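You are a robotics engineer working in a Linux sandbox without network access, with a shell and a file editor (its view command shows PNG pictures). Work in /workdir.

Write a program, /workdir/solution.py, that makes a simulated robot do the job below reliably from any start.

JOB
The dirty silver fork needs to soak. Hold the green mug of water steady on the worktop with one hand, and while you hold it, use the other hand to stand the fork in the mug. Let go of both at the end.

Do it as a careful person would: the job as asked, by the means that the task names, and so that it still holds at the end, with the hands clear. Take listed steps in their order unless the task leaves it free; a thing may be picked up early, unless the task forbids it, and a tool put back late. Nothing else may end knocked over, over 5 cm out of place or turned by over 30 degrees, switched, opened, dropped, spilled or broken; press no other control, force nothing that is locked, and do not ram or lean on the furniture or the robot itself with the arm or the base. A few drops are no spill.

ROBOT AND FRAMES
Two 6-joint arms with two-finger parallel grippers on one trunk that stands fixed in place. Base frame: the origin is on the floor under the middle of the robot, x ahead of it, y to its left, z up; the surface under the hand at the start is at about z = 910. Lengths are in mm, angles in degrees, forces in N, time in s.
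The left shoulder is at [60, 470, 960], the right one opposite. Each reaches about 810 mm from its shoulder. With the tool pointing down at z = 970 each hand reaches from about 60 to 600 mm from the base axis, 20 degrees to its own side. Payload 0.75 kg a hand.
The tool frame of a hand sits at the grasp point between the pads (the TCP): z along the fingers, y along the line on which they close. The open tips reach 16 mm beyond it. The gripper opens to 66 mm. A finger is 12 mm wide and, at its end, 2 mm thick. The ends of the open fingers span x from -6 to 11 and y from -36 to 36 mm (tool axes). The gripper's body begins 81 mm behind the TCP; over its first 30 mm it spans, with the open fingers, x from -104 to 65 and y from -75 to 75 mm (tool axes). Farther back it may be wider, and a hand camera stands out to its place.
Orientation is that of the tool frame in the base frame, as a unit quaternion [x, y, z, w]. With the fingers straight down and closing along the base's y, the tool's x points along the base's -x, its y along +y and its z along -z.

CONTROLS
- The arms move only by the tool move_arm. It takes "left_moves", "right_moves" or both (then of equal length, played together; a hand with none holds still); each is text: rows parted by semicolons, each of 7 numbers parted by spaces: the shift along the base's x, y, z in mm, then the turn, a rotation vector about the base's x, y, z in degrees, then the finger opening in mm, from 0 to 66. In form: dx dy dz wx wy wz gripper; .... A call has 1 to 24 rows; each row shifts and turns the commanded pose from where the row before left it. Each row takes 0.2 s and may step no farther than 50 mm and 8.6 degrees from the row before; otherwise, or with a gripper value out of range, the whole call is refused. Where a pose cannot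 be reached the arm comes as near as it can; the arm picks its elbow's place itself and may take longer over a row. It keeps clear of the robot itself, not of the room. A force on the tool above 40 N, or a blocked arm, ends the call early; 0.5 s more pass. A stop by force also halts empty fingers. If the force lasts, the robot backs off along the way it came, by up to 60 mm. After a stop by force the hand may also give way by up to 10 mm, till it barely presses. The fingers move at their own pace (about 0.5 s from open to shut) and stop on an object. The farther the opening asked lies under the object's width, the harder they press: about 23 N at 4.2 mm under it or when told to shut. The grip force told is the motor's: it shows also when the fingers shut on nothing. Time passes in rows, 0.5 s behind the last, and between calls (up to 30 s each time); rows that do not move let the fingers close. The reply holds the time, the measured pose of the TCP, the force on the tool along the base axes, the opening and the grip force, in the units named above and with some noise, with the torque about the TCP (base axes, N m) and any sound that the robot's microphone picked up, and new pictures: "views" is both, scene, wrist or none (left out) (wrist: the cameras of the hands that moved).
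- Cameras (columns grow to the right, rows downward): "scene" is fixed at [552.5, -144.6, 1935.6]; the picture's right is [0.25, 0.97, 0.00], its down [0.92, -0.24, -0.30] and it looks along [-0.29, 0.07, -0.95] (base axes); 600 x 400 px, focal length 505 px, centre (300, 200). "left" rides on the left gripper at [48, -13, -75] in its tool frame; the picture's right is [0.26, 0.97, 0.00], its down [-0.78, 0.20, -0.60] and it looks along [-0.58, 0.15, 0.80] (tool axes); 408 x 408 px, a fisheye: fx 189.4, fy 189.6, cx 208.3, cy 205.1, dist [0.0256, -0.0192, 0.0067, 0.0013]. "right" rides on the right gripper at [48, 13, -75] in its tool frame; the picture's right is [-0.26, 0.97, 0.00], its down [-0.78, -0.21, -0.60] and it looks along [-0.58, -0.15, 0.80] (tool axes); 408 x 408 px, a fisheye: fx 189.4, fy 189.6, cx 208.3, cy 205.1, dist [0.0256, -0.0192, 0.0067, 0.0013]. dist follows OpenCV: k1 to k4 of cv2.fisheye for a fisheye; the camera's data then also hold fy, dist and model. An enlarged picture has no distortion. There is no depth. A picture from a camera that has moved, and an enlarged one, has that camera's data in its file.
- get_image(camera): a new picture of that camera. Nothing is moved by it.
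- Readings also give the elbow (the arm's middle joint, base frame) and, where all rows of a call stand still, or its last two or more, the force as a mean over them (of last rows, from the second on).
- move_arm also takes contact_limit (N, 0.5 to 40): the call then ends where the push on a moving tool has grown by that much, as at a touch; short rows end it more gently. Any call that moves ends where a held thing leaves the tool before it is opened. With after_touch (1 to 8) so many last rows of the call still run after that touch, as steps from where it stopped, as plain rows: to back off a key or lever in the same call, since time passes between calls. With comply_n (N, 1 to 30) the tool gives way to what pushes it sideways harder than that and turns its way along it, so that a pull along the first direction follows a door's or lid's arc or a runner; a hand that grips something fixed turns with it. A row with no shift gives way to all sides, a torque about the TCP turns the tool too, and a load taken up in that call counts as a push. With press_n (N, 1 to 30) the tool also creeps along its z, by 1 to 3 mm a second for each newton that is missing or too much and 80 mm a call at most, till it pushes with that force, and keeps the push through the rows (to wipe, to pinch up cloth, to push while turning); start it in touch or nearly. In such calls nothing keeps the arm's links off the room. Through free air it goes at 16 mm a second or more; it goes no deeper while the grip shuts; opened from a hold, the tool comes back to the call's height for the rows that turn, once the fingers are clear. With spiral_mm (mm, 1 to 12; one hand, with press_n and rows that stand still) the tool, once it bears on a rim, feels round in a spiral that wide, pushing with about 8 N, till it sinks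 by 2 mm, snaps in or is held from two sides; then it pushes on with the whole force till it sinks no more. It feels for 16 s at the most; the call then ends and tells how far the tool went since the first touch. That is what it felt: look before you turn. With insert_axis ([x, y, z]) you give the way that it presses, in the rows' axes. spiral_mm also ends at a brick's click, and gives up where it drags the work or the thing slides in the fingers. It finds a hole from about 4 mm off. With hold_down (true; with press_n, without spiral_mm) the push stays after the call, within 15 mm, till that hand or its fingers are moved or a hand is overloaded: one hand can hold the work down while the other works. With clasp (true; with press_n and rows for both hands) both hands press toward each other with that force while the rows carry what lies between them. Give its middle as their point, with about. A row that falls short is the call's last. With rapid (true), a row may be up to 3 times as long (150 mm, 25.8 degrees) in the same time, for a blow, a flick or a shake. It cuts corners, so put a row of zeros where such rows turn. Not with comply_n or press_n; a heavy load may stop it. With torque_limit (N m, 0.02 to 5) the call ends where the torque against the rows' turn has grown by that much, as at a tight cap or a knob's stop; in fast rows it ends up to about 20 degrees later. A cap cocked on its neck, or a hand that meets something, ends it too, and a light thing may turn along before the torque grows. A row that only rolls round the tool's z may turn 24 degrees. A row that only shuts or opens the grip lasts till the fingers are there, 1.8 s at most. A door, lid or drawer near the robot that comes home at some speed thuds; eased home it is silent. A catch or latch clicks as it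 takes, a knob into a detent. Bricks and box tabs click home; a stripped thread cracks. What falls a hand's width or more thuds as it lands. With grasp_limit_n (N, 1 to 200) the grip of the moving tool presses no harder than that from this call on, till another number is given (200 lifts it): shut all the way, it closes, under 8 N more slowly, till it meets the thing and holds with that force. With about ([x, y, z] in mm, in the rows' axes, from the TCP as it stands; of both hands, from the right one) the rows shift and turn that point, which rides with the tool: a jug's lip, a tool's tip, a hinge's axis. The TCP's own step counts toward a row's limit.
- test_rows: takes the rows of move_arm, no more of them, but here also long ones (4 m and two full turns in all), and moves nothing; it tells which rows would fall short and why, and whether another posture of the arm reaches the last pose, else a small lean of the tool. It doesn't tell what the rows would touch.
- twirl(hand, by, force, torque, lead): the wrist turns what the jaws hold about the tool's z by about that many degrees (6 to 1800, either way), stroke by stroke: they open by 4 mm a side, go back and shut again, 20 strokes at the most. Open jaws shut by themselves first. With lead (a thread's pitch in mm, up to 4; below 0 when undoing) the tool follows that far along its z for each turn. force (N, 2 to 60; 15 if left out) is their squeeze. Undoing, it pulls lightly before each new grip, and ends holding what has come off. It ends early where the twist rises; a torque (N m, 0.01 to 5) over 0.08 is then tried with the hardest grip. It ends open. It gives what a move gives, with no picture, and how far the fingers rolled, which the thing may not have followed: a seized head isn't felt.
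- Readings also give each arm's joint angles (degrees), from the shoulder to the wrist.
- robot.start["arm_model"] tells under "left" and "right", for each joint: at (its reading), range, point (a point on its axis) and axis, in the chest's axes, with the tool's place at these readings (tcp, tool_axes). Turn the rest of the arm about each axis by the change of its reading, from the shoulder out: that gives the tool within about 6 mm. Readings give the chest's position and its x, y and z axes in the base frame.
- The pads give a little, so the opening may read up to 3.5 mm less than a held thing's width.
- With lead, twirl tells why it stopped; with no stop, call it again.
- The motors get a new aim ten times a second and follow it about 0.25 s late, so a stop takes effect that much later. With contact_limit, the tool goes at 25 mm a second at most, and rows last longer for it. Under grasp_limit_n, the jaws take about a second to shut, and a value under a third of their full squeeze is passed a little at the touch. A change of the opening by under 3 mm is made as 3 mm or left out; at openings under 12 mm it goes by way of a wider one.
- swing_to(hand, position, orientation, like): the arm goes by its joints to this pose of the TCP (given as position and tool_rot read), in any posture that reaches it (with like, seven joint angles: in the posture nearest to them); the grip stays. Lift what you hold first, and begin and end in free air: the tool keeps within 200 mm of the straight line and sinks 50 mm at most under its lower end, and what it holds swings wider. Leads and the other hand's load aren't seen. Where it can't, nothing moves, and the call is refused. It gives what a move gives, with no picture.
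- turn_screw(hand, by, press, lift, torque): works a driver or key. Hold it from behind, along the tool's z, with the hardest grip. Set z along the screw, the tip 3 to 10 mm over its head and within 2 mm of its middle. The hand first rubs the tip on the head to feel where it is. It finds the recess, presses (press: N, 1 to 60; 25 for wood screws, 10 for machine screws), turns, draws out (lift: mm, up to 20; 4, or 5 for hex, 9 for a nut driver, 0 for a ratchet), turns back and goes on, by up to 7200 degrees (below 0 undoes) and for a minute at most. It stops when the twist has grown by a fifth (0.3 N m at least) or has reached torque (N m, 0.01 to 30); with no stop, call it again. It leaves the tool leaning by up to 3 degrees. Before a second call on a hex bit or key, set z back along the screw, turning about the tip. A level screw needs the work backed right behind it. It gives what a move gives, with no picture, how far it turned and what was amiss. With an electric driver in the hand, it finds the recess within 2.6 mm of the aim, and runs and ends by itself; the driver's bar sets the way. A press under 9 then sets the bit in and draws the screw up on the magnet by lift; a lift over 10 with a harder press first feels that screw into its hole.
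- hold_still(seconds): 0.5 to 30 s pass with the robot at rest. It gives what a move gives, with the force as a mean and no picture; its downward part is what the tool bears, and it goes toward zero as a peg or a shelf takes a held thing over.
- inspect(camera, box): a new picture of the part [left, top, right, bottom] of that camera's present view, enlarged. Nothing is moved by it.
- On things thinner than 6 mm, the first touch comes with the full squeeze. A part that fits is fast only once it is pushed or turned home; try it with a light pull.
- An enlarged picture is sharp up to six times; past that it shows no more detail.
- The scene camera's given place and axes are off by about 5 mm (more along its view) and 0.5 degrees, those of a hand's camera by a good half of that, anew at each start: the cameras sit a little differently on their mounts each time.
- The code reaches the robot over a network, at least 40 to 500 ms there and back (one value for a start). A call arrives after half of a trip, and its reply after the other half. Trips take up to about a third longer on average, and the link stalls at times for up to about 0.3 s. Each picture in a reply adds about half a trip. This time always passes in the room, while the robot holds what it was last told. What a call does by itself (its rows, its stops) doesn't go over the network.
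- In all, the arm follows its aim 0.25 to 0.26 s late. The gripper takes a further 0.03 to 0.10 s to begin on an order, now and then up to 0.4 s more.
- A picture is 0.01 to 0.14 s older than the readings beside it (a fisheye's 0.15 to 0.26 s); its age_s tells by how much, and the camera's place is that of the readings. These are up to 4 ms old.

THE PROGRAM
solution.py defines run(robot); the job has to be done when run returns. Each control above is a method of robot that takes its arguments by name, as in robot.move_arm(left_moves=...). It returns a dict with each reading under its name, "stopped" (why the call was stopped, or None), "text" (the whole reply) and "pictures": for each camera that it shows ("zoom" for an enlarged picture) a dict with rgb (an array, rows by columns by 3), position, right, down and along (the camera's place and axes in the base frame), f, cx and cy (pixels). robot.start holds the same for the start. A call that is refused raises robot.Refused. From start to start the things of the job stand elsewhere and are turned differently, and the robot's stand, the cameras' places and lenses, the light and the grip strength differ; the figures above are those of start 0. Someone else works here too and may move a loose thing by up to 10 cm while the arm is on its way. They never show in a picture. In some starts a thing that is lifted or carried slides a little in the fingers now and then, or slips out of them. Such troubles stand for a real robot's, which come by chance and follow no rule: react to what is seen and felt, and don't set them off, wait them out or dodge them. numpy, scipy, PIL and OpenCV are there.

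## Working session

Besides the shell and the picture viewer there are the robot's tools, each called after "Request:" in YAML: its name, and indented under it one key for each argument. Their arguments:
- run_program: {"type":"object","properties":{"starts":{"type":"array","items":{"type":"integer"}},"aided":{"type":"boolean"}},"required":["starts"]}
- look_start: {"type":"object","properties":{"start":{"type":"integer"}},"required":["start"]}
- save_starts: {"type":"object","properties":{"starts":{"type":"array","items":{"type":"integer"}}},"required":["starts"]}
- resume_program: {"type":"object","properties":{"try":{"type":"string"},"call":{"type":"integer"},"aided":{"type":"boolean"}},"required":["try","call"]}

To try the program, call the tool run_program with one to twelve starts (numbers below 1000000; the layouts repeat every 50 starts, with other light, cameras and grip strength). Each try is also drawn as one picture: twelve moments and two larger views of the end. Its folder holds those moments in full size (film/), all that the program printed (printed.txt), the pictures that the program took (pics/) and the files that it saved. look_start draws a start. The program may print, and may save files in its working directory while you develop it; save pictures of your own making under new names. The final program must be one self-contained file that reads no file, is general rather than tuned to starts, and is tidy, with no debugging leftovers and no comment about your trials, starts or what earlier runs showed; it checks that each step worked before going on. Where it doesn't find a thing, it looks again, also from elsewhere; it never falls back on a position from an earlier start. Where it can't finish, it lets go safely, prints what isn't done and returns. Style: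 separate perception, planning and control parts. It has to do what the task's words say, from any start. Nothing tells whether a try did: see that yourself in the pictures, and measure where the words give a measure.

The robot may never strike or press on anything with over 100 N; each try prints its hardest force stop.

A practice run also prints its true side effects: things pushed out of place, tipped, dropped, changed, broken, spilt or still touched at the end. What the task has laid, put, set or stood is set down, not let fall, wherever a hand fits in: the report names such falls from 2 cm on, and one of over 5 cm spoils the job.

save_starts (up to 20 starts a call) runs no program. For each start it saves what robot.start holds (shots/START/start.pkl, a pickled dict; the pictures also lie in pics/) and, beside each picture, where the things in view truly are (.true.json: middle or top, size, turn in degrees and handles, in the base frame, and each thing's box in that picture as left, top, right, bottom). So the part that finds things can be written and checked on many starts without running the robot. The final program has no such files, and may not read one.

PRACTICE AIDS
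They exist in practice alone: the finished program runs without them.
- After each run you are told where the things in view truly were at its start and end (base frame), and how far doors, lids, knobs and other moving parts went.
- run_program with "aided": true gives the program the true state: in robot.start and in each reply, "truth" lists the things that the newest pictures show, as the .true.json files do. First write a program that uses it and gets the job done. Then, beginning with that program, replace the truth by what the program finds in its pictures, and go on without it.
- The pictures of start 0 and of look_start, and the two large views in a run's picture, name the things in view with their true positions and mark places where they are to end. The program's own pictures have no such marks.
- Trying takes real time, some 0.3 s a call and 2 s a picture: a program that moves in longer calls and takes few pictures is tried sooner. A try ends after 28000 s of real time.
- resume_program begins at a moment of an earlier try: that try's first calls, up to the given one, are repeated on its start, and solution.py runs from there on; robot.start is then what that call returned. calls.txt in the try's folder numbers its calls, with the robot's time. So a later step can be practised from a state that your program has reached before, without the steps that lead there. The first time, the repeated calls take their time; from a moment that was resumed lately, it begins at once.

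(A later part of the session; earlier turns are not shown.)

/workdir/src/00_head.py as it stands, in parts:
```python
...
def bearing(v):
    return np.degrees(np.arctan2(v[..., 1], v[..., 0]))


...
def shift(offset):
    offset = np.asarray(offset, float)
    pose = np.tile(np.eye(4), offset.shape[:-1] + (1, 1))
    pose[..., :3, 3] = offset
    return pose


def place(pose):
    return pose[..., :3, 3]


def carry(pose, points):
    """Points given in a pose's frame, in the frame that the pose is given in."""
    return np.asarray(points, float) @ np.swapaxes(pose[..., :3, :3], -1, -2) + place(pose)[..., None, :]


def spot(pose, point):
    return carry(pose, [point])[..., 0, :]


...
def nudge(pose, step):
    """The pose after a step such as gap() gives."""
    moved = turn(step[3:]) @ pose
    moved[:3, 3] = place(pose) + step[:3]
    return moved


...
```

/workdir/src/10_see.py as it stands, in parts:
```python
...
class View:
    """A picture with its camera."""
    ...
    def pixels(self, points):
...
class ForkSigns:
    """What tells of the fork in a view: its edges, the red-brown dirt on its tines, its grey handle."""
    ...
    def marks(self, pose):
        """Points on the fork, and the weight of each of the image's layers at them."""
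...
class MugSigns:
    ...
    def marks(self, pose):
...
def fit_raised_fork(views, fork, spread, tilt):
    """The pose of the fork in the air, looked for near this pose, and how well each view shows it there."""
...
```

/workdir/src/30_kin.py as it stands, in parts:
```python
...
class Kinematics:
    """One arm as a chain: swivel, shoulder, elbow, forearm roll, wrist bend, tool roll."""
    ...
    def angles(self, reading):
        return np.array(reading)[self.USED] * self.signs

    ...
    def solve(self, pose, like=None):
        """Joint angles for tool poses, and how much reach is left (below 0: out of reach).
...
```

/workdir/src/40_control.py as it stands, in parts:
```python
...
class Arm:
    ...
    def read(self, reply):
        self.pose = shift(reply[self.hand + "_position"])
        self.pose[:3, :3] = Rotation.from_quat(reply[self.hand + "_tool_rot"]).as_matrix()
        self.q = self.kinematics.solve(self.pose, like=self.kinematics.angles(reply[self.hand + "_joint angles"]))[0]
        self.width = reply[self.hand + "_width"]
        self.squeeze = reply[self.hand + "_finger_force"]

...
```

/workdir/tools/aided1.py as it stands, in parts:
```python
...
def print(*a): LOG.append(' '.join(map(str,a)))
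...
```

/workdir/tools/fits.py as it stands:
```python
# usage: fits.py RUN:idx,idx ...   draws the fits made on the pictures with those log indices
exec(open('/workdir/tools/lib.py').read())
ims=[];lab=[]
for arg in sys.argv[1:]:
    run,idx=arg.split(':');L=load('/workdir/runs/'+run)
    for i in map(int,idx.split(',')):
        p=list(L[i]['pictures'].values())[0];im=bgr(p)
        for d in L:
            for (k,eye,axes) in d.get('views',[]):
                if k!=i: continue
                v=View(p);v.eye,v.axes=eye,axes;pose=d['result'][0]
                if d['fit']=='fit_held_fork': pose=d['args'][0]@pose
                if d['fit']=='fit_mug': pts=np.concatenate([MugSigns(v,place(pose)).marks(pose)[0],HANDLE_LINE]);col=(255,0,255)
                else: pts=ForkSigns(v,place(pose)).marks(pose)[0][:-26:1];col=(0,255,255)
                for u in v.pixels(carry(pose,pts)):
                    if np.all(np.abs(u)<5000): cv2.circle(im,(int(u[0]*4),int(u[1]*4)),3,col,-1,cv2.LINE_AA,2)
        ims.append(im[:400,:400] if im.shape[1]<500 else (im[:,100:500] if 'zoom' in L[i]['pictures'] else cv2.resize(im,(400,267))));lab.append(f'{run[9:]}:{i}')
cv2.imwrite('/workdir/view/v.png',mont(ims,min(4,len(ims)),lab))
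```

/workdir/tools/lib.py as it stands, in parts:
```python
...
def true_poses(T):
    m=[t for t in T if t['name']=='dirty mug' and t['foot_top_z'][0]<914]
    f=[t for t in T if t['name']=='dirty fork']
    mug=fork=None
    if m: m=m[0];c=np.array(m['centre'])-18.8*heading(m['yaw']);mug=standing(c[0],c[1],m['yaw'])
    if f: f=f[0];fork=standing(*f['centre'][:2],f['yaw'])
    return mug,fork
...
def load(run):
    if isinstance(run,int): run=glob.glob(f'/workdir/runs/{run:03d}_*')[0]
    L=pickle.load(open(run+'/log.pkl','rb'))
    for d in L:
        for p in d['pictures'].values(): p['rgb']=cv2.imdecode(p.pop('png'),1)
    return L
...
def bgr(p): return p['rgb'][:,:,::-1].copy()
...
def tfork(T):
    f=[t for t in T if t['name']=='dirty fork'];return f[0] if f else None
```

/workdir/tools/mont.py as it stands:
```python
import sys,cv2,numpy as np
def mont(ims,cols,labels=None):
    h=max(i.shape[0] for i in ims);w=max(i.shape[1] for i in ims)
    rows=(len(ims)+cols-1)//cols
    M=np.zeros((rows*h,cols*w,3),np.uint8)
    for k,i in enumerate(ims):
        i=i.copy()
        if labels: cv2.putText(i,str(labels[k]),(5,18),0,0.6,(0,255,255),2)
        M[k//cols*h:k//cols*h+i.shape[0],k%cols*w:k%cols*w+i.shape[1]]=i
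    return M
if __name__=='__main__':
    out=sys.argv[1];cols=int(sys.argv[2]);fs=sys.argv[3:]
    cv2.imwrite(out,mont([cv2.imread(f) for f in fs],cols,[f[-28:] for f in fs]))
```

View /workdir/view/v.png

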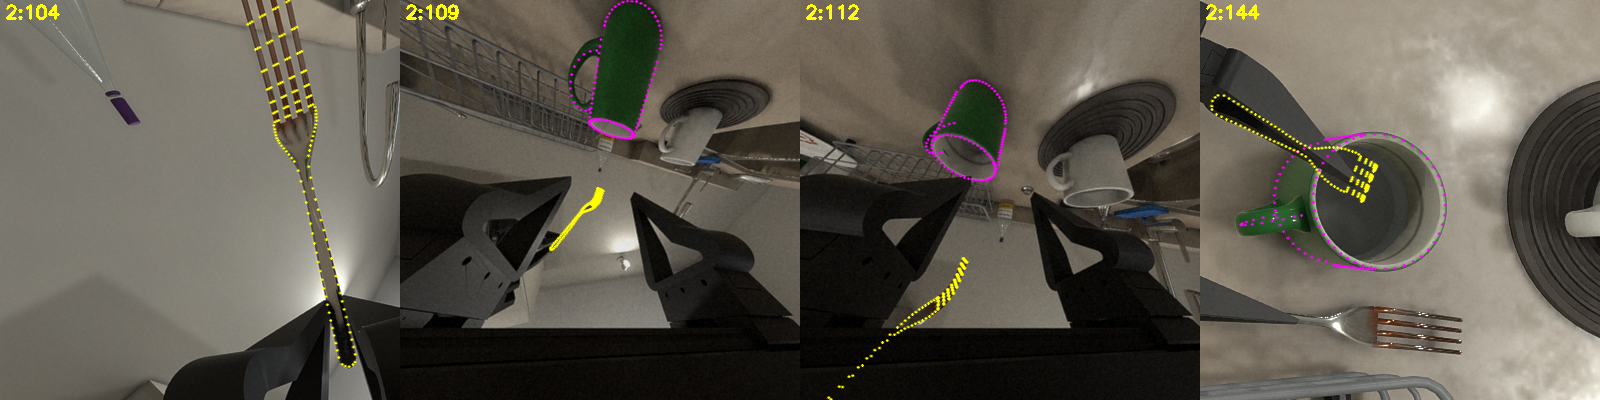

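```bash
cd /workdir && cat > tools/trace.py <<'E'
# usage: trace.py RUN from to
exec(open('/workdir/tools/lib.py').read())
L=load('/workdir/runs/'+sys.argv[1]);a,b=int(sys.argv[2]),int(sys.argv[3])
for i,d in enumerate(L[a:b],a):
    if d['call']!='move_arm': continue
    h='left' if 'left_moves' in d['kw'] else 'right'
    rows=np.array([r.split() for r in d['kw'][h+'_moves'].split(';')],float)
    t=tfork(d['truth']) if d.get('truth') else None
    print(i,d['tag'][:8],h[0],len(rows),'cmd',rows[:,:6].sum(0).round(0),'g',rows[-1,6],'pos',np.round(d[h+'_position']),'q',np.round(np.array(d[h+'_joint angles'])[[0,1,3,4,5,6]]),'F',np.round(d[h+'_force']),'w',d[h+'_width'],(d['stopped'] or '')[:60],'P' if 'press_n' in d['kw'] else '')
E
python3 tools/trace.py 013_start2 86 146; cat runs/013_start2/calls.txt | sed -n 68,76p | cut -c1-400
```

```text
88  r 24 cmd [ 13. 114. 204.  95. -79.  41.] g 0.0 pos [ 418.  100. 1067.] q [44. 61.  9. 54. 77. 49.] F [-0. -0.  0.] w 9.5  
89  r 22 cmd [ 77. -25.  23.   4. -38. -55.] g 0.0 pos [ 541.   95. 1132.] q [49. 60.  2.  3. 48. 61.] F [-0. -1. -8.] w 9.5  
90  r 24 cmd [ -6.   8.  20.  -8. -41.   5.] g 0.0 pos [ 543.  100. 1186.] q [ 42.  65.   2.  70.  34. -35.] F [ 4.  5. 10.] w 9.5  
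91  r 24 cmd [  4.  12. -33.  -4.  -7.   2.] g 0.0 pos [ 544.  105. 1159.] q [ 41.  69.   2.  85.  34. -57.] F [4. 6. 9.] w 9.5  
92  r 11 cmd [ -3.   3.  23.  -3. -21.   3.] g 0.0 pos [ 529.  100. 1163.] q [ 41.  71.   2. 100.  40. -92.] F [6. 6. 9.] w 9.5  
93  r 13 cmd [  2.   8.   6.  -6.   9. -21.] g 0.0 pos [ 548.  130. 1146.] q [ 48.  66.   2.  29.  22. -26.] F [ -2.  -7. -11.] w 9.5  
96  r 19 cmd [-17. -19.  27.   4.  -3.   1.] g 0.0 pos [ 538.  126. 1179.] q [ 50.  63.   2.  17.  24. -16.] F [ -5.  -7. -12.] w 9.5  
97  r 24 cmd [ -7. -13.  -5.   4.  -2.   4.] g 0.0 pos [ 538.  120. 1194.] q [ 47.  63.   2.  37.  24. -33.] F [-3. -4. -7.] w 9.5  
98  r 17 cmd [ -5.  -7. -20.   1.  -0.  -2.] g 0.0 pos [ 538.  119. 1194.] q [ 47.  63.   2.  37.  24. -33.] F [-4. -9. -8.] w 9.5 stopped in row 17 (right hand): the arm was blocked; the com 
102  r 13 cmd [-15. -17.  20.   3.  -2.  -2.] g 0.0 pos [ 538.  109. 1236.] q [ 47.  62.   3.  52.  15. -49.] F [ 2.  4. -5.] w 9.5  
103  r 10 cmd [ -5.   4. -61.  -7.   6.   1.] g 0.0 pos [ 536.  109. 1239.] q [ 48.  62.   2.  50.  15. -48.] F [  3.  -8. -16.] w 9.5  
106  r 10 cmd [ -2.   4. -62.  -7.   6.   1.] g 0.0 pos [ 536.  110. 1236.] q [ 48.  61.   3.  49.  15. -46.] F [  1.  -2. -10.] w 9.5  
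107 approach l 23 cmd [ 122. -310.  -94.   22.  -47.   10.] g 66.0 pos [ 447.  170. 1078.] q [ 60.  12. 102. -85.  69. 109.] F [-6.  9. -0.] w 65.9  
108 approach l 3 cmd [ 1.  3. 25. -3. -2. -0.] g 66.0 pos [ 450.  165. 1087.] q [ 60.  12. 100. -85.  69. 109.] F [-1. -1. -8.] w 65.9  
111 approach l 18 cmd [ 95.  69. -55.  -3.  43. -18.] g 66.0 pos [ 542.  240. 1054.] q [ 30.  13.  81. -16.  53.  28.] F [-3.  1.  3.] w 65.9  
117 hold_mug l 4 cmd [  7. -19. -16.  -0.   0.   1.] g 30.0 pos [ 547.  224. 1034.] q [ 32.  16.  80. -18.  52.  32.] F [-15.   9.  -3.] w 29.9  
120 hold_mug l 8 cmd [ 21.  -2. -29.  -0.   0.  -0.] g 30.0 pos [ 567.  218. 1005.] q [ 31.  21.  78. -17.  49.  32.] F [-17.   8.  -2.] w 29.9  
121 hold_mug l 6 cmd [0. 0. 0. 0. 0. 0.] g 0.0 pos [ 569.  220. 1005.] q [ 31.  21.  78. -17.  49.  31.] F [-7.  5.  2.] w 5.2  
124 lower_fo r 24 cmd [-11.  -1. -38.  -2.   2.   0.] g 0.0 pos [ 537.  109. 1237.] q [ 48.  61.   3.  46.  16. -43.] F [0. 4. 2.] w 9.5  
125 lower_fo r 12 cmd [-19.  -2. -58.  -4.   3.   0.] g 0.0 pos [ 537.  109. 1238.] q [ 48.  61.   3.  46.  16. -43.] F [  2.  -7. -12.] w 9.5  
126 lower_fo r 24 cmd [ -5.   3. -34.  -1.   1.   0.] g 0.0 pos [ 538.  110. 1237.] q [ 48.  61.   3.  45.  15. -43.] F [-0. -1. -1.] w 9.5  
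127 lower_fo r 22 cmd [ -14.   14. -159.   -7.    6.    0.] g 0.0 pos [ 538.  109. 1237.] q [ 48.  61.   3.  44.  15. -42.] F [-2.  8. 12.] w 9.5  
128 lower_fo r 24 cmd [ -3.   4. -33.  -1.   1.   0.] g 0.0 pos [ 538.  108. 1239.] q [ 48.  61.   2.  42.  14. -39.] F [-1. 11. 15.] w 9.5  
129 lower_fo r 24 cmd [ -11.   20. -188.   -8.    6.    1.] g 0.0 pos [ 540.  111. 1231.] q [ 48.  62.   2.  42.  14. -39.] F [-3. 11. 15.] w 9.5  
130 lower_fo r 2 cmd [-0.  0. -3. -0.  0.  0.] g 0.0 pos [ 540.  112. 1230.] q [ 48.  62.   2.  42.  14. -39.] F [0. 0. 4.] w 9.5  
131 lower_fo r 8 cmd [0. 0. 0. 0. 0. 0.] g 0.0 pos [ 540.  112. 1230.] q [ 48.  62.   2.  42.  14. -40.] F [-1. -0.  6.] w 9.5  P
132 lower_fo r 3 cmd [0. 0. 0. 0. 0. 0.] g 34.0 pos [ 540.  113. 1226.] q [ 48.  62.   3.  43.  14. -41.] F [-3. 10. 15.] w 33.5  
133 lower_fo r 24 cmd [-11. -19. -10.  -0.   0.   0.] g 34.0 pos [ 538.  116. 1224.] q [ 48.  62.   3.  48.  14. -45.] F [ 1. -4. -3.] w 33.5  
134 lower_fo r 7 cmd [-11. -18.  -8.  -0.   0.  -0.] g 34.0 pos [ 538.  116. 1224.] q [ 48.  62.   3.  48.  14. -45.] F [ 0. -4. -3.] w 33.5  
135 lower_fo r 17 cmd [-20. -41.  44.  -0.   0.  -2.] g 34.0 pos [ 542.  115. 1219.] q [ 48.  62.   3.  44.  14. -42.] F [  2.  -7. -10.] w 33.5  
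136  l 3 cmd [0. 0. 0. 0. 0. 0.] g 30.0 pos [ 570.  220. 1005.] q [ 31.  22.  78. -17.  49.  32.] F [1. 1. 0.] w 30.2  
137  l 10 cmd [-46.   8.  65.  -1.  -0.  -0.] g 30.0 pos [ 528.  224. 1056.] q [ 33.  13.  81. -17.  56.  32.] F [ 18. -11.   3.] w 30.2  
138 check_en l 18 cmd [-200.  251.  105.    2.    6.   -5.] g 66.0 pos [ 328.  477. 1179.] q [-10. -31. 101.  11.  84. -21.] F [11.  0.  8.] w 66.1  
139 check_en r 24 cmd [-139. -536.  -50.  -47.   45.  -39.] g 66.0 pos [ 568.   80. 1226.] q [ 43.  60.   3.  43.  23. -42.] F [ -1.  -6. -13.] w 65.5  
140 check_en r 5 cmd [-68. -46. -32.  -3.   9. -12.] g 66.0 pos [ 568.   80. 1226.] q [ 43.  60.   3.  43.  23. -42.] F [ -0.  -5. -13.] w 65.5  
141 check_en r 24 cmd [ -59. -142.  -36.  -11.   17.  -11.] g 66.0 pos [ 569.   78. 1228.] q [ 43.  60.   3.  42.  23. -39.] F [ 2.  1. -5.] w 65.5  
142 check_en r 24 cmd [-120. -281.  -39.  -20.   32.  -22.] g 66.0 pos [ 569.   78. 1230.] q [ 43.  60.   3.  42.  23. -40.] F [ -4. -12. -17.] w 65.5  
143 check_en r 11 cmd [ -51. -126.   -5.   -9.   13.  -10.] g 66.0 pos [ 570.   78. 1228.] q [ 43.  60.   3.  41.  23. -39.] F [ -2. -12. -18.] w 65.5  
68 126.2 s inspect
69 130.1 s move_arm
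70 133.9 s move_arm
71 139.4 s move_arm
72 144.9 s move_arm
73 147.8 s move_arm
74 151.1 s move_arm
75 151.3 s inspect
76 156.4 s move_arm
```

View /workdir/runs/013_start2/film.png

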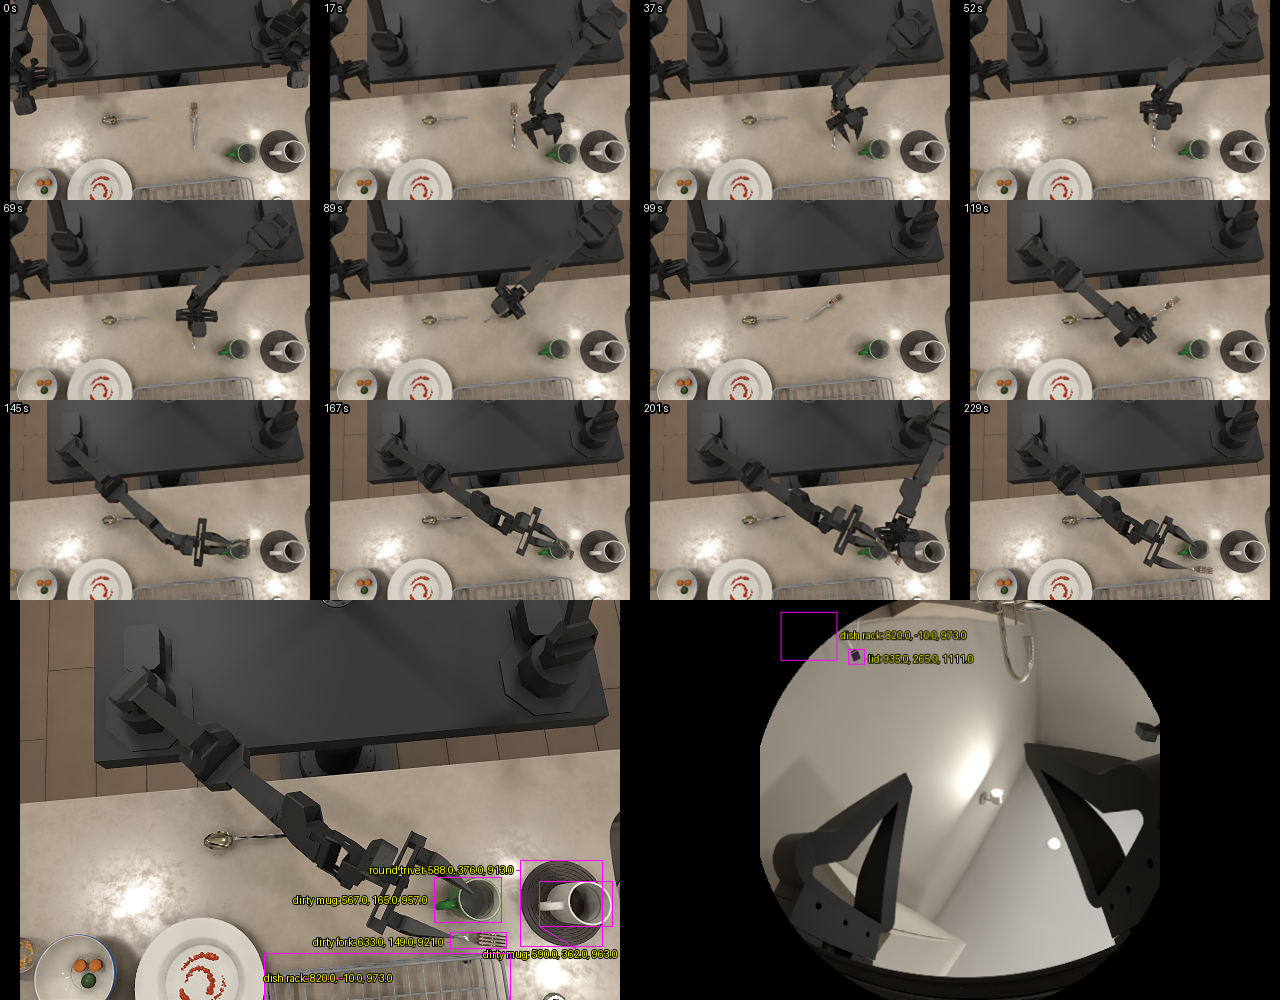

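```bash
cd /workdir && cat > /tmp/a.py <<'E'
exec(open('/workdir/tools/lib.py').read())
L=load('/workdir/runs/013_start2')
K=Kinematics('right',L[0]);print(K.upper,K.fore,K.palm,K.crook,K.low,K.high)
for i in range(69,91):
    d=L[i]
    if d['call']!='move_arm' or 'right_moves' not in d['kw']: continue
    rows=np.array([r.split() for r in d['kw']['right_moves'].split(';')],float)
    p=shift(d['right_position']);p[:3,:3]=Rotation.from_quat(d['right_tool_rot']).as_matrix()
    q,s=K.solve(p);print(i,len(rows),'read',K.angles(d['right_joint angles']),'ik',q,'spare',round(s,1),'P' if 'press_n' in d['kw'] else '')
    if i in(88,89):
        c=L[i]['poses']['right'].copy() if i==88 else c
        out=[]
        for r in rows: c=nudge(c,r[:6]);out.append(K.solve(c)[1])
        print(np.round(out,0))
E
python3 /tmp/a.py; python3 tools/trace.py 013_start17 56 97; python3 tools/fits.py 013_start17:63,67,70,96
```

```text
305.8238872292352 300.06867547279904 199.70573351809412 11.216137450993374 [-175. -104.    2. -175. -105. -175.] [175.  70. 178. 175. 126. 175.]
71 22 read [36.4 38.2 51.5 27.2 87.8 96. ] ik [36.4 38.2 51.5 27.2 87.8 96. ] spare 37.1 
74 11 read [ 43.6  55.4  25.7  25.7  92.6 107.2] ik [ 43.6  55.5  25.5  25.8  92.7 107.3] spare 4.7 
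77 4 read [ 44.4  57.4  23.4  24.9  92.1 108.4] ik [ 44.4  57.5  23.4  24.8  92.1 108.4] spare 3.4 
78 8 read [ 44.3  56.9  27.3  25.   89.1 107.2] ik [ 44.4  57.1  26.7  24.9  89.4 107.4] spare 5.6 P
79 8 read [ 44.3  55.9  29.2  25.2  87.7 106.5] ik [ 44.3  56.1  28.9  25.2  87.9 106.7] spare 7.2 P
80 4 read [ 44.4  55.6  29.9  25.2  87.2 106.5] ik [ 44.4  55.7  29.8  25.1  87.2 106.7] spare 8.0 P
81 13 read [ 44.4  62.6  14.   25.   98.2 111.2] ik [ 44.4  63.4  12.5  25.1  98.9 111.5] spare 0.0 
82 7 read [ 44.4  58.3  16.1  25.   96.3 111.2] ik [ 44.5  58.7  15.3  24.9  96.6 111.5] spare 0.4 
88 24 read [44.3 61.   8.7 54.3 76.9 49. ] ik [44.4 58.7 13.3 54.7 75.6 47.2] spare 0.1 
[0. 0. 1. 1. 1. 1. 1. 2. 2. 2. 3. 3. 4. 4. 5. 5. 6. 6. 7. 7. 7. 8. 8. 8.]
89 22 read [49.1 59.9  1.9  2.7 48.2 61.3] ik [49.1 50.5 21.   3.2 38.5 60.7] spare 2.2 
[ 8.  8.  8.  8.  8.  8.  8.  8.  7.  7.  7.  7.  6.  6.  6.  6.  9. 14. 21. 29. 32. 32.]
90 24 read [ 41.8  64.7   1.7  69.5  33.5 -34.6] ik [ 41.8  55.4  20.5  84.2  31.2 -51.9] spare 2.0 
61  l 24 cmd [ 19.  29. 226. -78.  35.   9.] g 0.0 pos [ 446.   32. 1195.] q [  39.   12.   72.   44.   42. -104.] F [ 18. -14.   8.] w 8.4  
62  l 13 cmd [136. 130. -24. -43.  39.  36.] g 0.0 pos [ 582.  163. 1172.] q [ 24.  11.  87.  94.  18. -96.] F [18. -8. -1.] w 8.4  
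65  l 6 cmd [-2.  1. 17.  0. -1. -0.] g 0.0 pos [ 581.  166. 1180.] q [ 24.  11.  86.  86.  18. -88.] F [ 1. -0. -7.] w 8.4  
66 approach r 24 cmd [230. 493. -89.  34. -35.  46.] g 66.0 pos [ 555.   11. 1087.] q [ 38.  32.  68.  84.  21. -88.] F [-13. -13.   1.] w 66.0  
69 approach r 8 cmd [  7.  -3. -78. -13.   2.  -2.] g 66.0 pos [ 561.    8. 1010.] q [ 39.  36.  68.  56.  18. -67.] F [-13. -11.   2.] w 66.0  
75 hold_mug r 4 cmd [  8.  19. -13.   2.   2.   0.] g 44.0 pos [572.  27. 996.] q [ 40.  42.  62.  54.  18. -62.] F [-18. -13.   2.] w 44.0  
78 hold_mug r 10 cmd [ 16.  26. -14.  -0.  -0.   0.] g 44.0 pos [587.  53. 981.] q [ 41.  50.  49.  44.  21. -52.] F [-19. -14.   2.] w 44.0  
79 hold_mug r 6 cmd [0. 0. 0. 0. 0. 0.] g 0.0 pos [587.  55. 981.] q [ 41.  50.  48.  44.  21. -52.] F [-12.  -9.   2.] w 14.3  
82 lower_fo l 16 cmd [-17. -27. -55.   1.   2.   0.] g 0.0 pos [ 559.  142. 1148.] q [  29.   10.   93.  112.   15. -113.] F [ 9. -4.  2.] w 8.4  
83 lower_fo l 3 cmd [ 3. -5. -2.  0. -0. -1.] g 0.0 pos [ 559.  140. 1147.] q [  29.   10.   93.  113.   15. -115.] F [-13.   8.   1.] w 8.4  
84 lower_fo l 17 cmd [  3.  -3. -70.  -0.   2.   0.] g 0.0 pos [ 560.  138. 1123.] q [  29.   13.   98.  138.   22. -141.] F [-1.  1. 20.] w 7.1  
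85 lower_fo l 12 cmd [  5.  -7. -65.   2.   3.  -0.] g 0.0 pos [ 567.  127. 1020.] q [  30.   22.  100.  145.   25. -148.] F [ 2. -3.  6.] w 7.1  
86 lower_fo l 8 cmd [0. 0. 0. 0. 0. 0.] g 0.0 pos [ 568.  127. 1017.] q [  30.   22.  100.  146.   25. -148.] F [ 1. -1.  8.] w 7.4  P
87 lower_fo l 3 cmd [0. 0. 0. 0. 0. 0.] g 34.0 pos [ 564.  121. 1014.] q [  30.   22.  101.  145.   25. -148.] F [-1. -4.  4.] w 33.8  
88 lower_fo l 8 cmd [-30.  39.  34.  -1.  -2.   1.] g 34.0 pos [ 541.  164. 1028.] q [  27.   14.  110.  144.   28. -149.] F [15. -9. -4.] w 34.4  
89 lower_fo l 3 cmd [-4. -6. -8.  0.  1. -0.] g 34.0 pos [ 537.  160. 1025.] q [  28.   14.  110.  146.   27. -149.] F [13. -5. -2.] w 34.4  
90 lower_fo l 11 cmd [-0. -2. 73. -1. -2. -0.] g 34.0 pos [ 537.  158. 1086.] q [  28.    9.  105.  128.   20. -131.] F [ 1.  2. -9.] w 34.4  
91  r 3 cmd [0. 0. 0. 0. 0. 0.] g 44.0 pos [586.  56. 980.] q [ 41.  50.  48.  44.  21. -52.] F [-2. -1.  4.] w 44.3  
92  r 13 cmd [-34. -56.  51.   1.  -2.  -1.] g 44.0 pos [ 553.    4. 1009.] q [ 39.  34.  72.  66.  17. -76.] F [18. 13. -6.] w 44.3  
93 check_en l 23 cmd [-206.  322.   77.   38.   34.   30.] g 66.0 pos [ 332.  482. 1184.] q [-11. -31. 100.  12.  83. -22.] F [ 4. -1. -6.] w 66.0  
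94 check_en r 24 cmd [-227. -482.  141.  -23.   33.  -46.] g 66.0 pos [ 331. -481. 1182.] q [-10. -31. 100.  11.  84. -20.] F [10. -1.  9.] w 66.0  
95 check_en r 1 cmd [0. 0. 0. 0. 0. 0.] g 66.0 pos [ 331. -482. 1181.] q [-10. -31. 100.  10.  84. -20.] F [7. 0. 5.] w 66.0  
```

View /workdir/view/v.png

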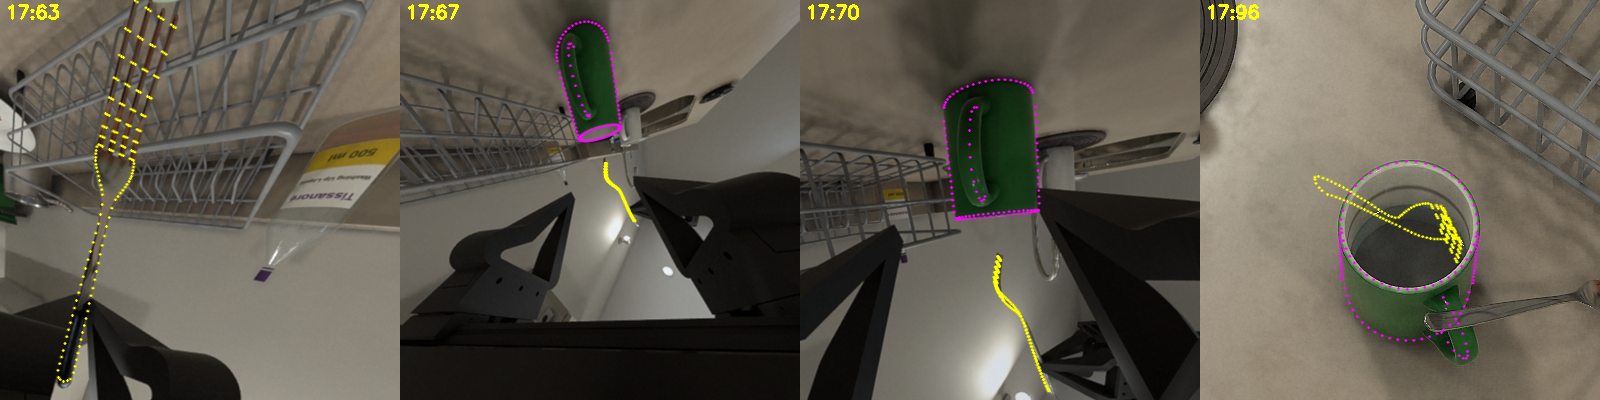

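```bash
cd /workdir && ls runs | tr '\n' ' '; cat > /tmp/b.py <<'E'
exec(open('/workdir/tools/lib.py').read())
runs=sorted(glob.glob('/workdir/runs/01[23]_*'))
ims=[];lab=[]
for run in runs:
    L=load(run)
    for i,d in enumerate(L):
        if d.get('fit')!='fit_raised_fork': continue
        views=[]
        for k,eye,axes in d['views']:
            v=View(list(L[k]['pictures'].values())[0]);v.eye,v.axes=eye,axes;views.append(v)
        j=max(k for k in range(i) if L[k]['call']=='inspect' and L[k]['kw']['camera']=='scene')
        T=L[j]['truth'];tm,_=true_poses(T);tf=tfork(T)
        mug=L[j+1]['args'][0];sv=View(L[j]['pictures']['zoom'])
        if tf is None or tm is None: print(run,'no truth');continue
        true=np.array(tf['centre'])-place(tm)
        fork=d['args'][0]
        def e(p): return (spot(p,[0,0,11])-place(mug)-true).round(0)
        az=[round(float(bearing(place(mug)-v.eye))) for v in views]
        r=fit_raised_fork(views+[sv],fork,(14,14,12),3)
        print(run[14:],az,'prior',e(fork),'side',e(d['result'][0]),'joint',e(r[0]),np.round(r[1],2).tolist(),np.round(r[2],2).tolist())
        im=bgr(L[j]['pictures']['zoom'])
        for u in sv.pixels(carry(r[0],ForkSigns(sv,place(r[0])).marks(r[0])[0][:-26:2])): cv2.circle(im,(int(u[0]*4),int(u[1]*4)),3,(0,255,255),-1,cv2.LINE_AA,2)
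        ims.append(cv2.resize(im[:,100:500] if im.shape[1]>500 else im,(400,400)));lab.append(run[14:])
cv2.imwrite('/workdir/view/v.png',mont(ims,4,lab))
E
python3 /tmp/b.py
```

```text
003_start0 004_start0 005_start2 006_start3 007_start3 008_start0 008_start1 008_start3 009_start0 009_start1 009_start2 010_start1 011_start0 011_start3 011_start4 011_start5 011_start6 011_start7 012_start0 012_start5 012_start7 013_start1 013_start10 013_start15 013_start17 013_start2 013_start26 013_start3 013_start32 012_start0 [53, 83] prior [-5.  7. -3.] side [9. 9. 2.] joint [-0.  0. -2.] [0.53, 0.22, 0.55] [0.09, 0.21, 0.4]
012_start5 [69, 104] prior [ 7.  6. -8.] side [-1. -0.  1.] joint [-0. -0.  1.] [0.43, 0.21, 0.39] [0.28, 0.49, 0.42]
012_start7 [-56, -107] prior [16. -5.  8.] side [ 0.  2. -1.] joint [-1. -0. -1.] [0.32, 0.38, 0.39] [0.41, 0.51, 0.13]
012_start7 [-56, -107, -83, -31, -106] prior [16. -3.  3.] side [ 1. -0. -5.] joint [-1.  2. -4.] [0.33, 0.39, 0.56, 0.32, 0.34, 0.22] [0.28, 0.54, 0.18, 0.25, 0.38, 0.09]
013_start1 [-27, 18] prior [ -8.   7. -10.] side [ 2. -2.  1.] joint [ 1. -1.  0.] [0.45, 0.7, 0.33] [0.18, 0.3, 0.42]
013_start10 [67, 65] prior [ 5.  3. -2.] side [8. 7. 1.] joint [3. 2. 1.] [0.52, 0.69, 0.45] [0.34, 0.35, 0.26]
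013_start15 [-13, -9] prior [-12.  -4.   3.] side [29. -4.  4.] joint [ 0. -1.  0.] [0.19, 0.57, 0.38] [0.31, 0.28, 0.35]
013_start17 [58, 59] prior [-1.  6. -6.] side [19. 30.  9.] joint [ 2.  2. -7.] [0.46, 0.55, 0.4] [0.08, 0.2, 0.37]
013_start2 [12, -28] prior [-20.  -6. -11.] side [10.  1.  4.] joint [-3. -0.  0.] [0.56, 0.22, 0.86] [0.05, 0.22, 0.3]
013_start26 [-123, -158] prior [12.  2. -8.] side [-2.  1. -2.] joint [-0.  2. -2.] [0.26, 0.75, 0.21] [0.08, 0.21, 0.42]
013_start3 [-47, -78] prior [-8.  5. -7.] side [  2. -10.  -2.] joint [-1. -2.  0.] [0.38, 0.61, 0.32] [0.16, 0.36, 0.48]
013_start32 [-90, -126] prior [  7. -13. -10.] side [ 17. -42. -64.] joint [ 14. -47. -68.] [0.1, 0.52, 0.36] [0.05, -0.0, -0.0]
013_start32 [-90, -126, -68, -116, -123] prior [  8. -12. -13.] side [-1. -0.  1.] joint [-1.  0.  0.] [0.43, -0.04, 0.36, 0.48, -0.0, 0.33] [0.09, 0.0, 0.14, 0.03, -0.02, 0.29]
```

View /workdir/view/v.png

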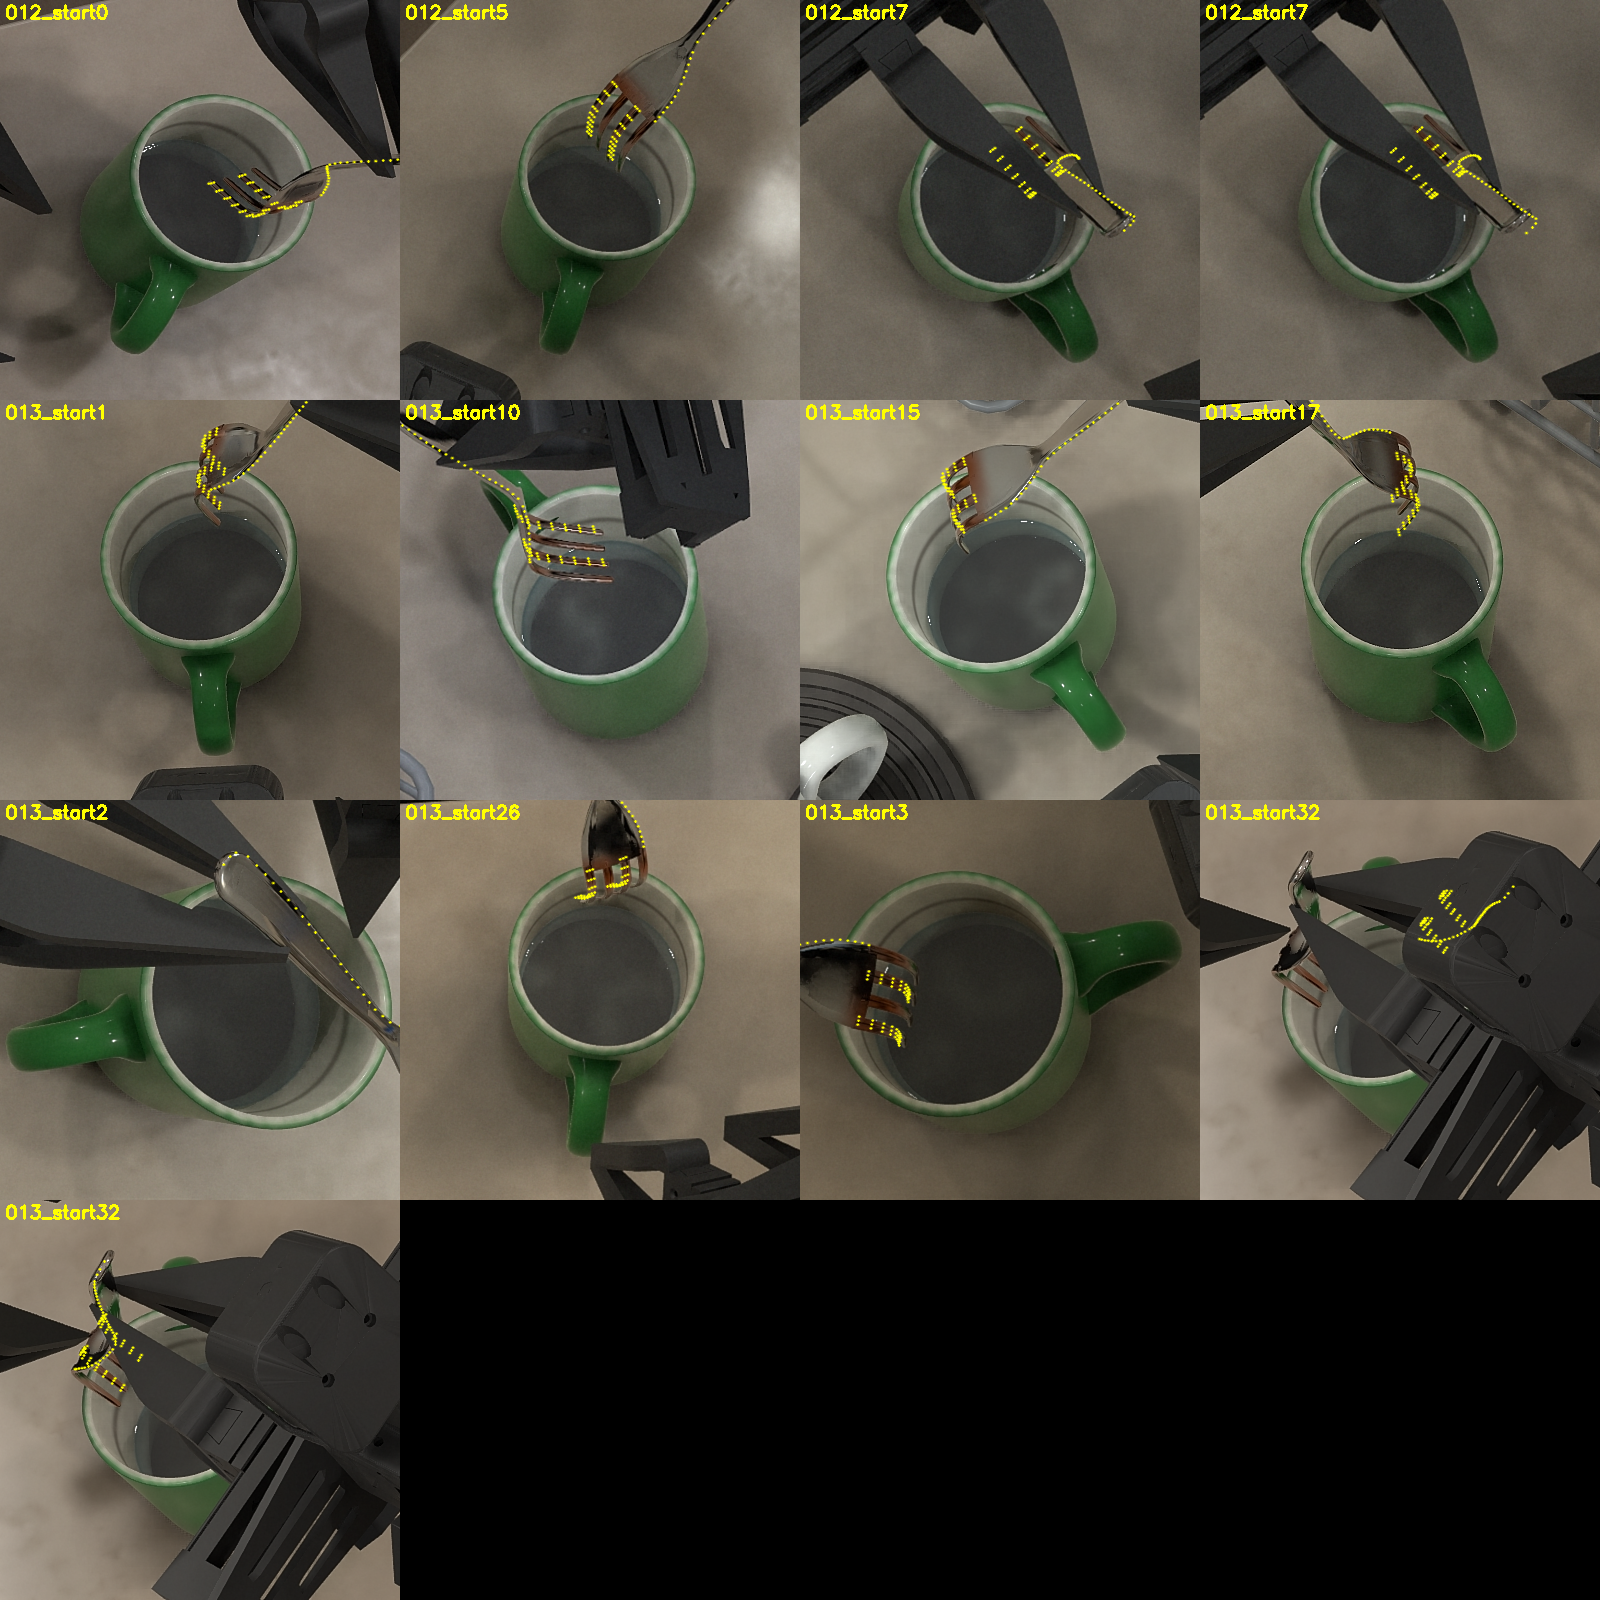

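```bash
cd /workdir && for s in 1 15 32; do echo == $s; grep -v "^    \(mug\|fork\) \[[0-9]*\] .* 0\.[4-9][0-9]* [01]\.[1-9]" runs/013_start$s/log.txt | cut -c1-170; done
```

```text
== 1
    mug [6] [40, 14, 0, 0, 0, -170] 0.63 1.06  
survey fork(507 -33 910 y-140) mug(388 117 910 y-170) front 236.0 | F 506 -28 921 y-141 t0 z910 M 386 124 y-170
pick 2.3 right ['lay', 0.0, 120.0, 0.0, 180.0, 0.1, 1.9]
    fork [16] [-32, 15, -7, 0, -1, 1] 0.35 0.07  
!! take_fork the fork isn't where it was | F 410 -7 921 y-138 t0 z910 M 386 124 y-170
    mug [24] [40, 14, 0, 0, 0, -170] 0.63 1.06  
survey fork(411 -12 910 y-137) mug(388 117 910 y-170) front 236.0 | F 410 -7 921 y-138 t0 z910 M 386 124 y-170
pick 2.1 right ['lay', -25.0, 120.0, 0.0, 180.0, 0.0, 1.7]
    touch True moved [-0. -0.  0.  0.  0.  0.] above limit 34 w 33.8
!! stop right 43 stopped in row 5 (right hand): the held thing left the tool; the commanded pose is now the q [55. 34. 61. -8. 60. 15.]
!! take_fork the fork slipped out of the fingers | F 407 -6 921 y-137 t0 z910 M 386 124 y-170
    mug [52] [40, 14, 0, 0, 0, -170] 0.63 1.06  
survey fork(409 -10 910 y-136) mug(388 117 910 y-170) front 236.0 | F 407 -6 921 y-137 t0 z910 M 386 124 y-170
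pick 2.1 right ['lay', -25.0, 120.0, 0.0, 180.0, 0.0, 1.7]
    touch True moved [-0.  0. -1.  1. -0.  0.] above limit 33 w 34.2
    held_fork [70] [-2, -1, -5, 2, 3, 0] 0.75 0.14  
take_fork w 8.0 | F 406 -3 957 y-137 t0 z945 M 386 124 y-170
    touch True moved [  0.   1. -12.   0.  -0.   0.] above limit 31 w 8.0
lay_fork | F 339 -82 921 y140 t0 z910 M 386 124 y-170
    mug [82] [40, 14, 0, 0, 0, -170] 0.63 1.05  
survey fork(341 -88 910 y140) mug(388 117 910 y-170) front 236.0 | F 339 -82 921 y140 t0 z910 M 386 124 y-170
pick 0.1 right [-46.0, 60.0, 180.0, 0.0, 'H', 270.0, 0.0, 16.0, 42.0, 0.0, 0.1]
    touch True moved [ 1.  0. -6.  0. -0.  0.] above limit 23 w 33.4
!! stop right 97 stopped in row 9 (right hand): the held thing left the tool; the commanded pose is now the q [37. 31. 68. 27. 92. 73.]
!! take_fork the fork slipped out of the fingers | F 347 -87 921 y141 t0 z910 M 386 124 y-170
    mug [105] [40, 14, 0, 0, 0, -170] 0.63 1.05  
survey fork(349 -93 910 y141) mug(388 117 910 y-170) front 236.0 | F 347 -87 921 y141 t0 z910 M 386 124 y-170
pick 0.1 right [-46.0, 60.0, 180.0, 0.0, 'H', 270.0, 0.0, 16.0, 42.0, 0.0, 0.1]
    touch True moved [ 2.  2. -5.  1. -0. -0.] above limit 24 w 33.8
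    held_fork [122] [2, -1, 0, 0, 2, 1] 0.69 0.6  
take_fork w 9.1 | F 352 -84 963 y142 t1 z950 M 386 124 y-170
    mug [125] [40, 14, 0, 0, 0, -170] 0.64 1.06  
find_mug_again (388 117 910 y-170) | F 352 -84 964 y142 t1 z951 M 386 124 y-170
finish (np.float64(0.1), ('H', 270, 0, 16, 44, 0.0, 0.1))
    held_fork [129] [-4, 0, -2, 0, 5, 0] 0.68 0.58  
    mug [138] [0, 0, 0, 0, 0, 0] 0.65 1.0  
    raised_fork [133, 136] [10, -6, 11, 2, -1, 2] [0.49, 0.69] [0.17, 0.35] tips [ 399.  106. 1052.] | F 395 85 1145 y87 t111 z1050 M 386 124 y-170
approach_mug err [10. -6. 11.]
    mug [146] [-1, 1, 0, 0, 0, -3] 0.53 -0.76  
hold_mug w 14.1 | F 394 85 1144 y87 t111 z1049 M 386 124 y-174
    touch True moved [-0.  0. -2.  1. -0. -0.] above limit 20 w 8.7
lower_fork 
    standing_fork [163] [] 0.43 0.32  | F 385 89 1006 y87 t121 z917 M 386 124 y-174
check_end | F 385 89 1006 y87 t121 z917 M 386 124 y-174
calls 166 real 291 clock 273.7
== 15
survey fork(514 -105 910 y-132) mug(607 186 910 y173) front 296.0 | F 505 -110 921 y-132 t0 z910 M 598 183 y173
pick 4.9 right ['lay', -25.0, 120.0, 0.0, 180.0, 0.0, 4.6]
    touch True moved [ 3.  2. -6.  1. -1.  0.] above limit 26 w 34.2
    held_fork [22] [-1, 1, -5, 2, 0, 0] 0.75 0.09  
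take_fork w 7.7 | F 569 -86 963 y-131 t2 z952 M 598 183 y173
    touch True moved [ -0.   0. -15.   0.  -0.   0.] above limit 29 w 7.7
lay_fork | F 413 -127 921 y-38 t0 z910 M 598 183 y173
survey fork(421 -123 910 y-38) mug(607 186 910 y173) front 296.0 | F 413 -127 921 y-38 t0 z910 M 598 183 y173
pick 2.9 right [-64.0, 62.0, 180.0, 0.0, 'H', 240.0, 0.0, 31.0, 38.0, 0.0, 2.1]
    touch True moved [-0. -1. -8.  0. -0.  0.] above limit 20 w 34.0
    held_fork [52] [-4, 0, -17, 0, 13, 0] 0.63 0.3  
take_fork w 11.0 | F 405 -122 921 y-39 t0 z910 M 598 183 y173
find_mug_again (607 186 910 y173) | F 405 -122 921 y-39 t0 z910 M 598 183 y173
finish (np.float64(3.2), ('H', 230, 0, 31, 41, 0.5, 2.7))
!! stop right 57 stopped in row 1 (right hand): the held thing left the tool; the commanded pose is now the q [ 63.  29.  70. -26.  86. -73.]
survey fork(413 -117 910 y-38) mug(607 186 910 y173) front 296.0 | F 405 -122 921 y-39 t0 z910 M 598 183 y173
pick 2.9 right [-64.0, 62.0, 180.0, 0.0, 'H', 240.0, 0.0, 31.0, 38.0, 0.0, 2.1]
    touch True moved [ 0. -0. -9. -0. -0.  0.] above limit 21 w 33.7
!! stop right 80 stopped in row 6 (right hand): the held thing left the tool; the commanded pose is now the q [ 64.  30.  71. -26.  84. -71.]
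!! take_fork the fork slipped out of the fingers | F 403 -122 921 y-39 t0 z910 M 598 183 y173
survey fork(411 -117 910 y-39) mug(607 186 910 y173) front 296.0 | F 403 -122 921 y-39 t0 z910 M 598 183 y173
pick 2.9 right [-64.0, 62.0, 180.0, 0.0, 'H', 240.0, 0.0, 31.0, 38.0, 0.0, 2.1]
    touch True moved [-0. -0. -8. -0. -0.  0.] above limit 21 w 34.0
    held_fork [107] [2, 1, 2, 0, 2, 1] 0.64 0.47  
take_fork w 9.5 | F 403 -121 961 y-39 t2 z948 M 598 183 y173
find_mug_again (607 186 910 y173) | F 403 -120 961 y-39 t2 z949 M 598 183 y173
finish (np.float64(2.3), ('H', 240, 0, 31, 36, 0.0, 2.3))
!! stop right 112 stopped in row 4 (right hand): the held thing left the tool; the commanded pose is now the q [ 65.  23.  68. -26.  87. -71.]
survey fork(403 -109 910 y-39) mug(607 186 910 y173) front 296.0 | F 395 -113 921 y-39 t0 z910 M 598 183 y173
pick 3.0 right [-64.0, 62.0, 180.0, 0.0, 'H', 240.0, 0.0, 31.0, 38.0, 0.0, 2.1]
    touch True moved [ -0.   0. -12.   1.  -0.   0.] above limit 21 w 33.7
    held_fork [138] [0, -1, 3, -2, -1, -1] 0.66 0.43  
take_fork w 9.5 | F 395 -110 961 y-39 t1 z949 M 598 183 y173
find_mug_again (607 186 910 y173) | F 395 -110 961 y-39 t1 z949 M 598 183 y173
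finish (np.float64(2.3), ('H', 240, 0, 31, 34, 0.0, 2.2))
    held_fork [146] [-3, 0, -7, 1, 8, 0] 0.77 0.51  
    raised_fork [150, 153] [18, 0, -3, -2, 9, 12] [0.52, 0.63] [0.26, 0.32] tips [ 623.  183. 1030.] | F 583 142 1114 y57 t125 z1028 M 598 183 y173
approach_mug err [18. -0. -3.]
    mug [164] [0, -1, 0, 0, 0, 3] 0.62 -0.61  
hold_mug w 14.0 | F 584 142 1113 y57 t125 z1026 M 598 183 y175
    touch True moved [ -0.  -1. -21.   1.  -1.   0.] above limit 0 w 9.4
lower_fork 
    standing_fork [190] [] 0.4 0.34  | F 582 159 997 y63 t131 z917 M 599 182 y175
check_end | F 582 159 997 y63 t131 z917 M 599 182 y175
calls 193 real 295 clock 277.4
== 32
survey fork(369 27 910 y-15) mug(426 145 910 y-9) front 284.0 | F 367 25 921 y-15 t0 z910 M 424 141 y-9
pick 2.7 right [-46.0, 60.0, 180.0, 5.0, 'T', 225.0, 0.0, 23.0, 34.0, 2.0, 0.1]
    touch True moved [ 0.  1. -2.  0. -1.  0.] above limit 28 w 34.1
    held_fork [24] [1, -2, -2, -1, 3, -1] 0.66 0.52  
take_fork w 8.7 | F 366 24 965 y-17 t1 z953 M 424 141 y-9
find_mug_again (426 145 910 y-9) | F 366 24 965 y-17 t1 z953 M 424 141 y-9
finish (np.float64(2.1), ('T', 225, 0, 16, 33, 2.0, 0.1))
    held_fork [31] [3, 0, 0, 0, 1, 0] 0.77 0.65  
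    mug [39] [4, -9, 8, -3, -2, 3] 0.36 1.38  
    mug [41] [0, 0, 0, 0, 0, 2] 0.25 -0.48  
    raised_fork [36, 39] [28, -16, -46, 9, -11, -3] [0.09, 0.52] [0.19, -0.0] tips [451. 125. 993.] | F 395 132 1143 y42 t112 z1048 M 424 141 y-9
    mug [51] [2, -11, 6, -3, -2, 0] 0.37 1.62  
    mug [53] [0, 0, 0, 0, 0, 2] 0.25 -0.51  
    raised_fork [36, 39, 45, 48, 51] [-4, 10, 15, 0, -2, -5] [0.4, 0.02, 0.33, 0.49, -0.02] [0.09, 0.02, 0.19, 0.09, 0.03] tips [ 419.  152. 1054.] | F 394 131 1146 y42 t
approach_mug err [-4. 10. 15.]
    mug [62] [-4, -10, 0, 0, 0, 0] 0.21 -0.7  
hold_mug w 9.6 | F 393 131 1148 y42 t112 z1053 M 420 131 y-17
    touch True moved [ 0. -0. -3.  0. -1.  0.] above limit 18 w 8.7
lower_fork 
    standing_fork [77] [] 0.33 0.57  | F 393 111 996 y49 t132 z917 M 411 132 y-13
check_end | F 393 111 996 y49 t132 z917 M 411 132 y-13
calls 80 real 125 clock 103.8
```

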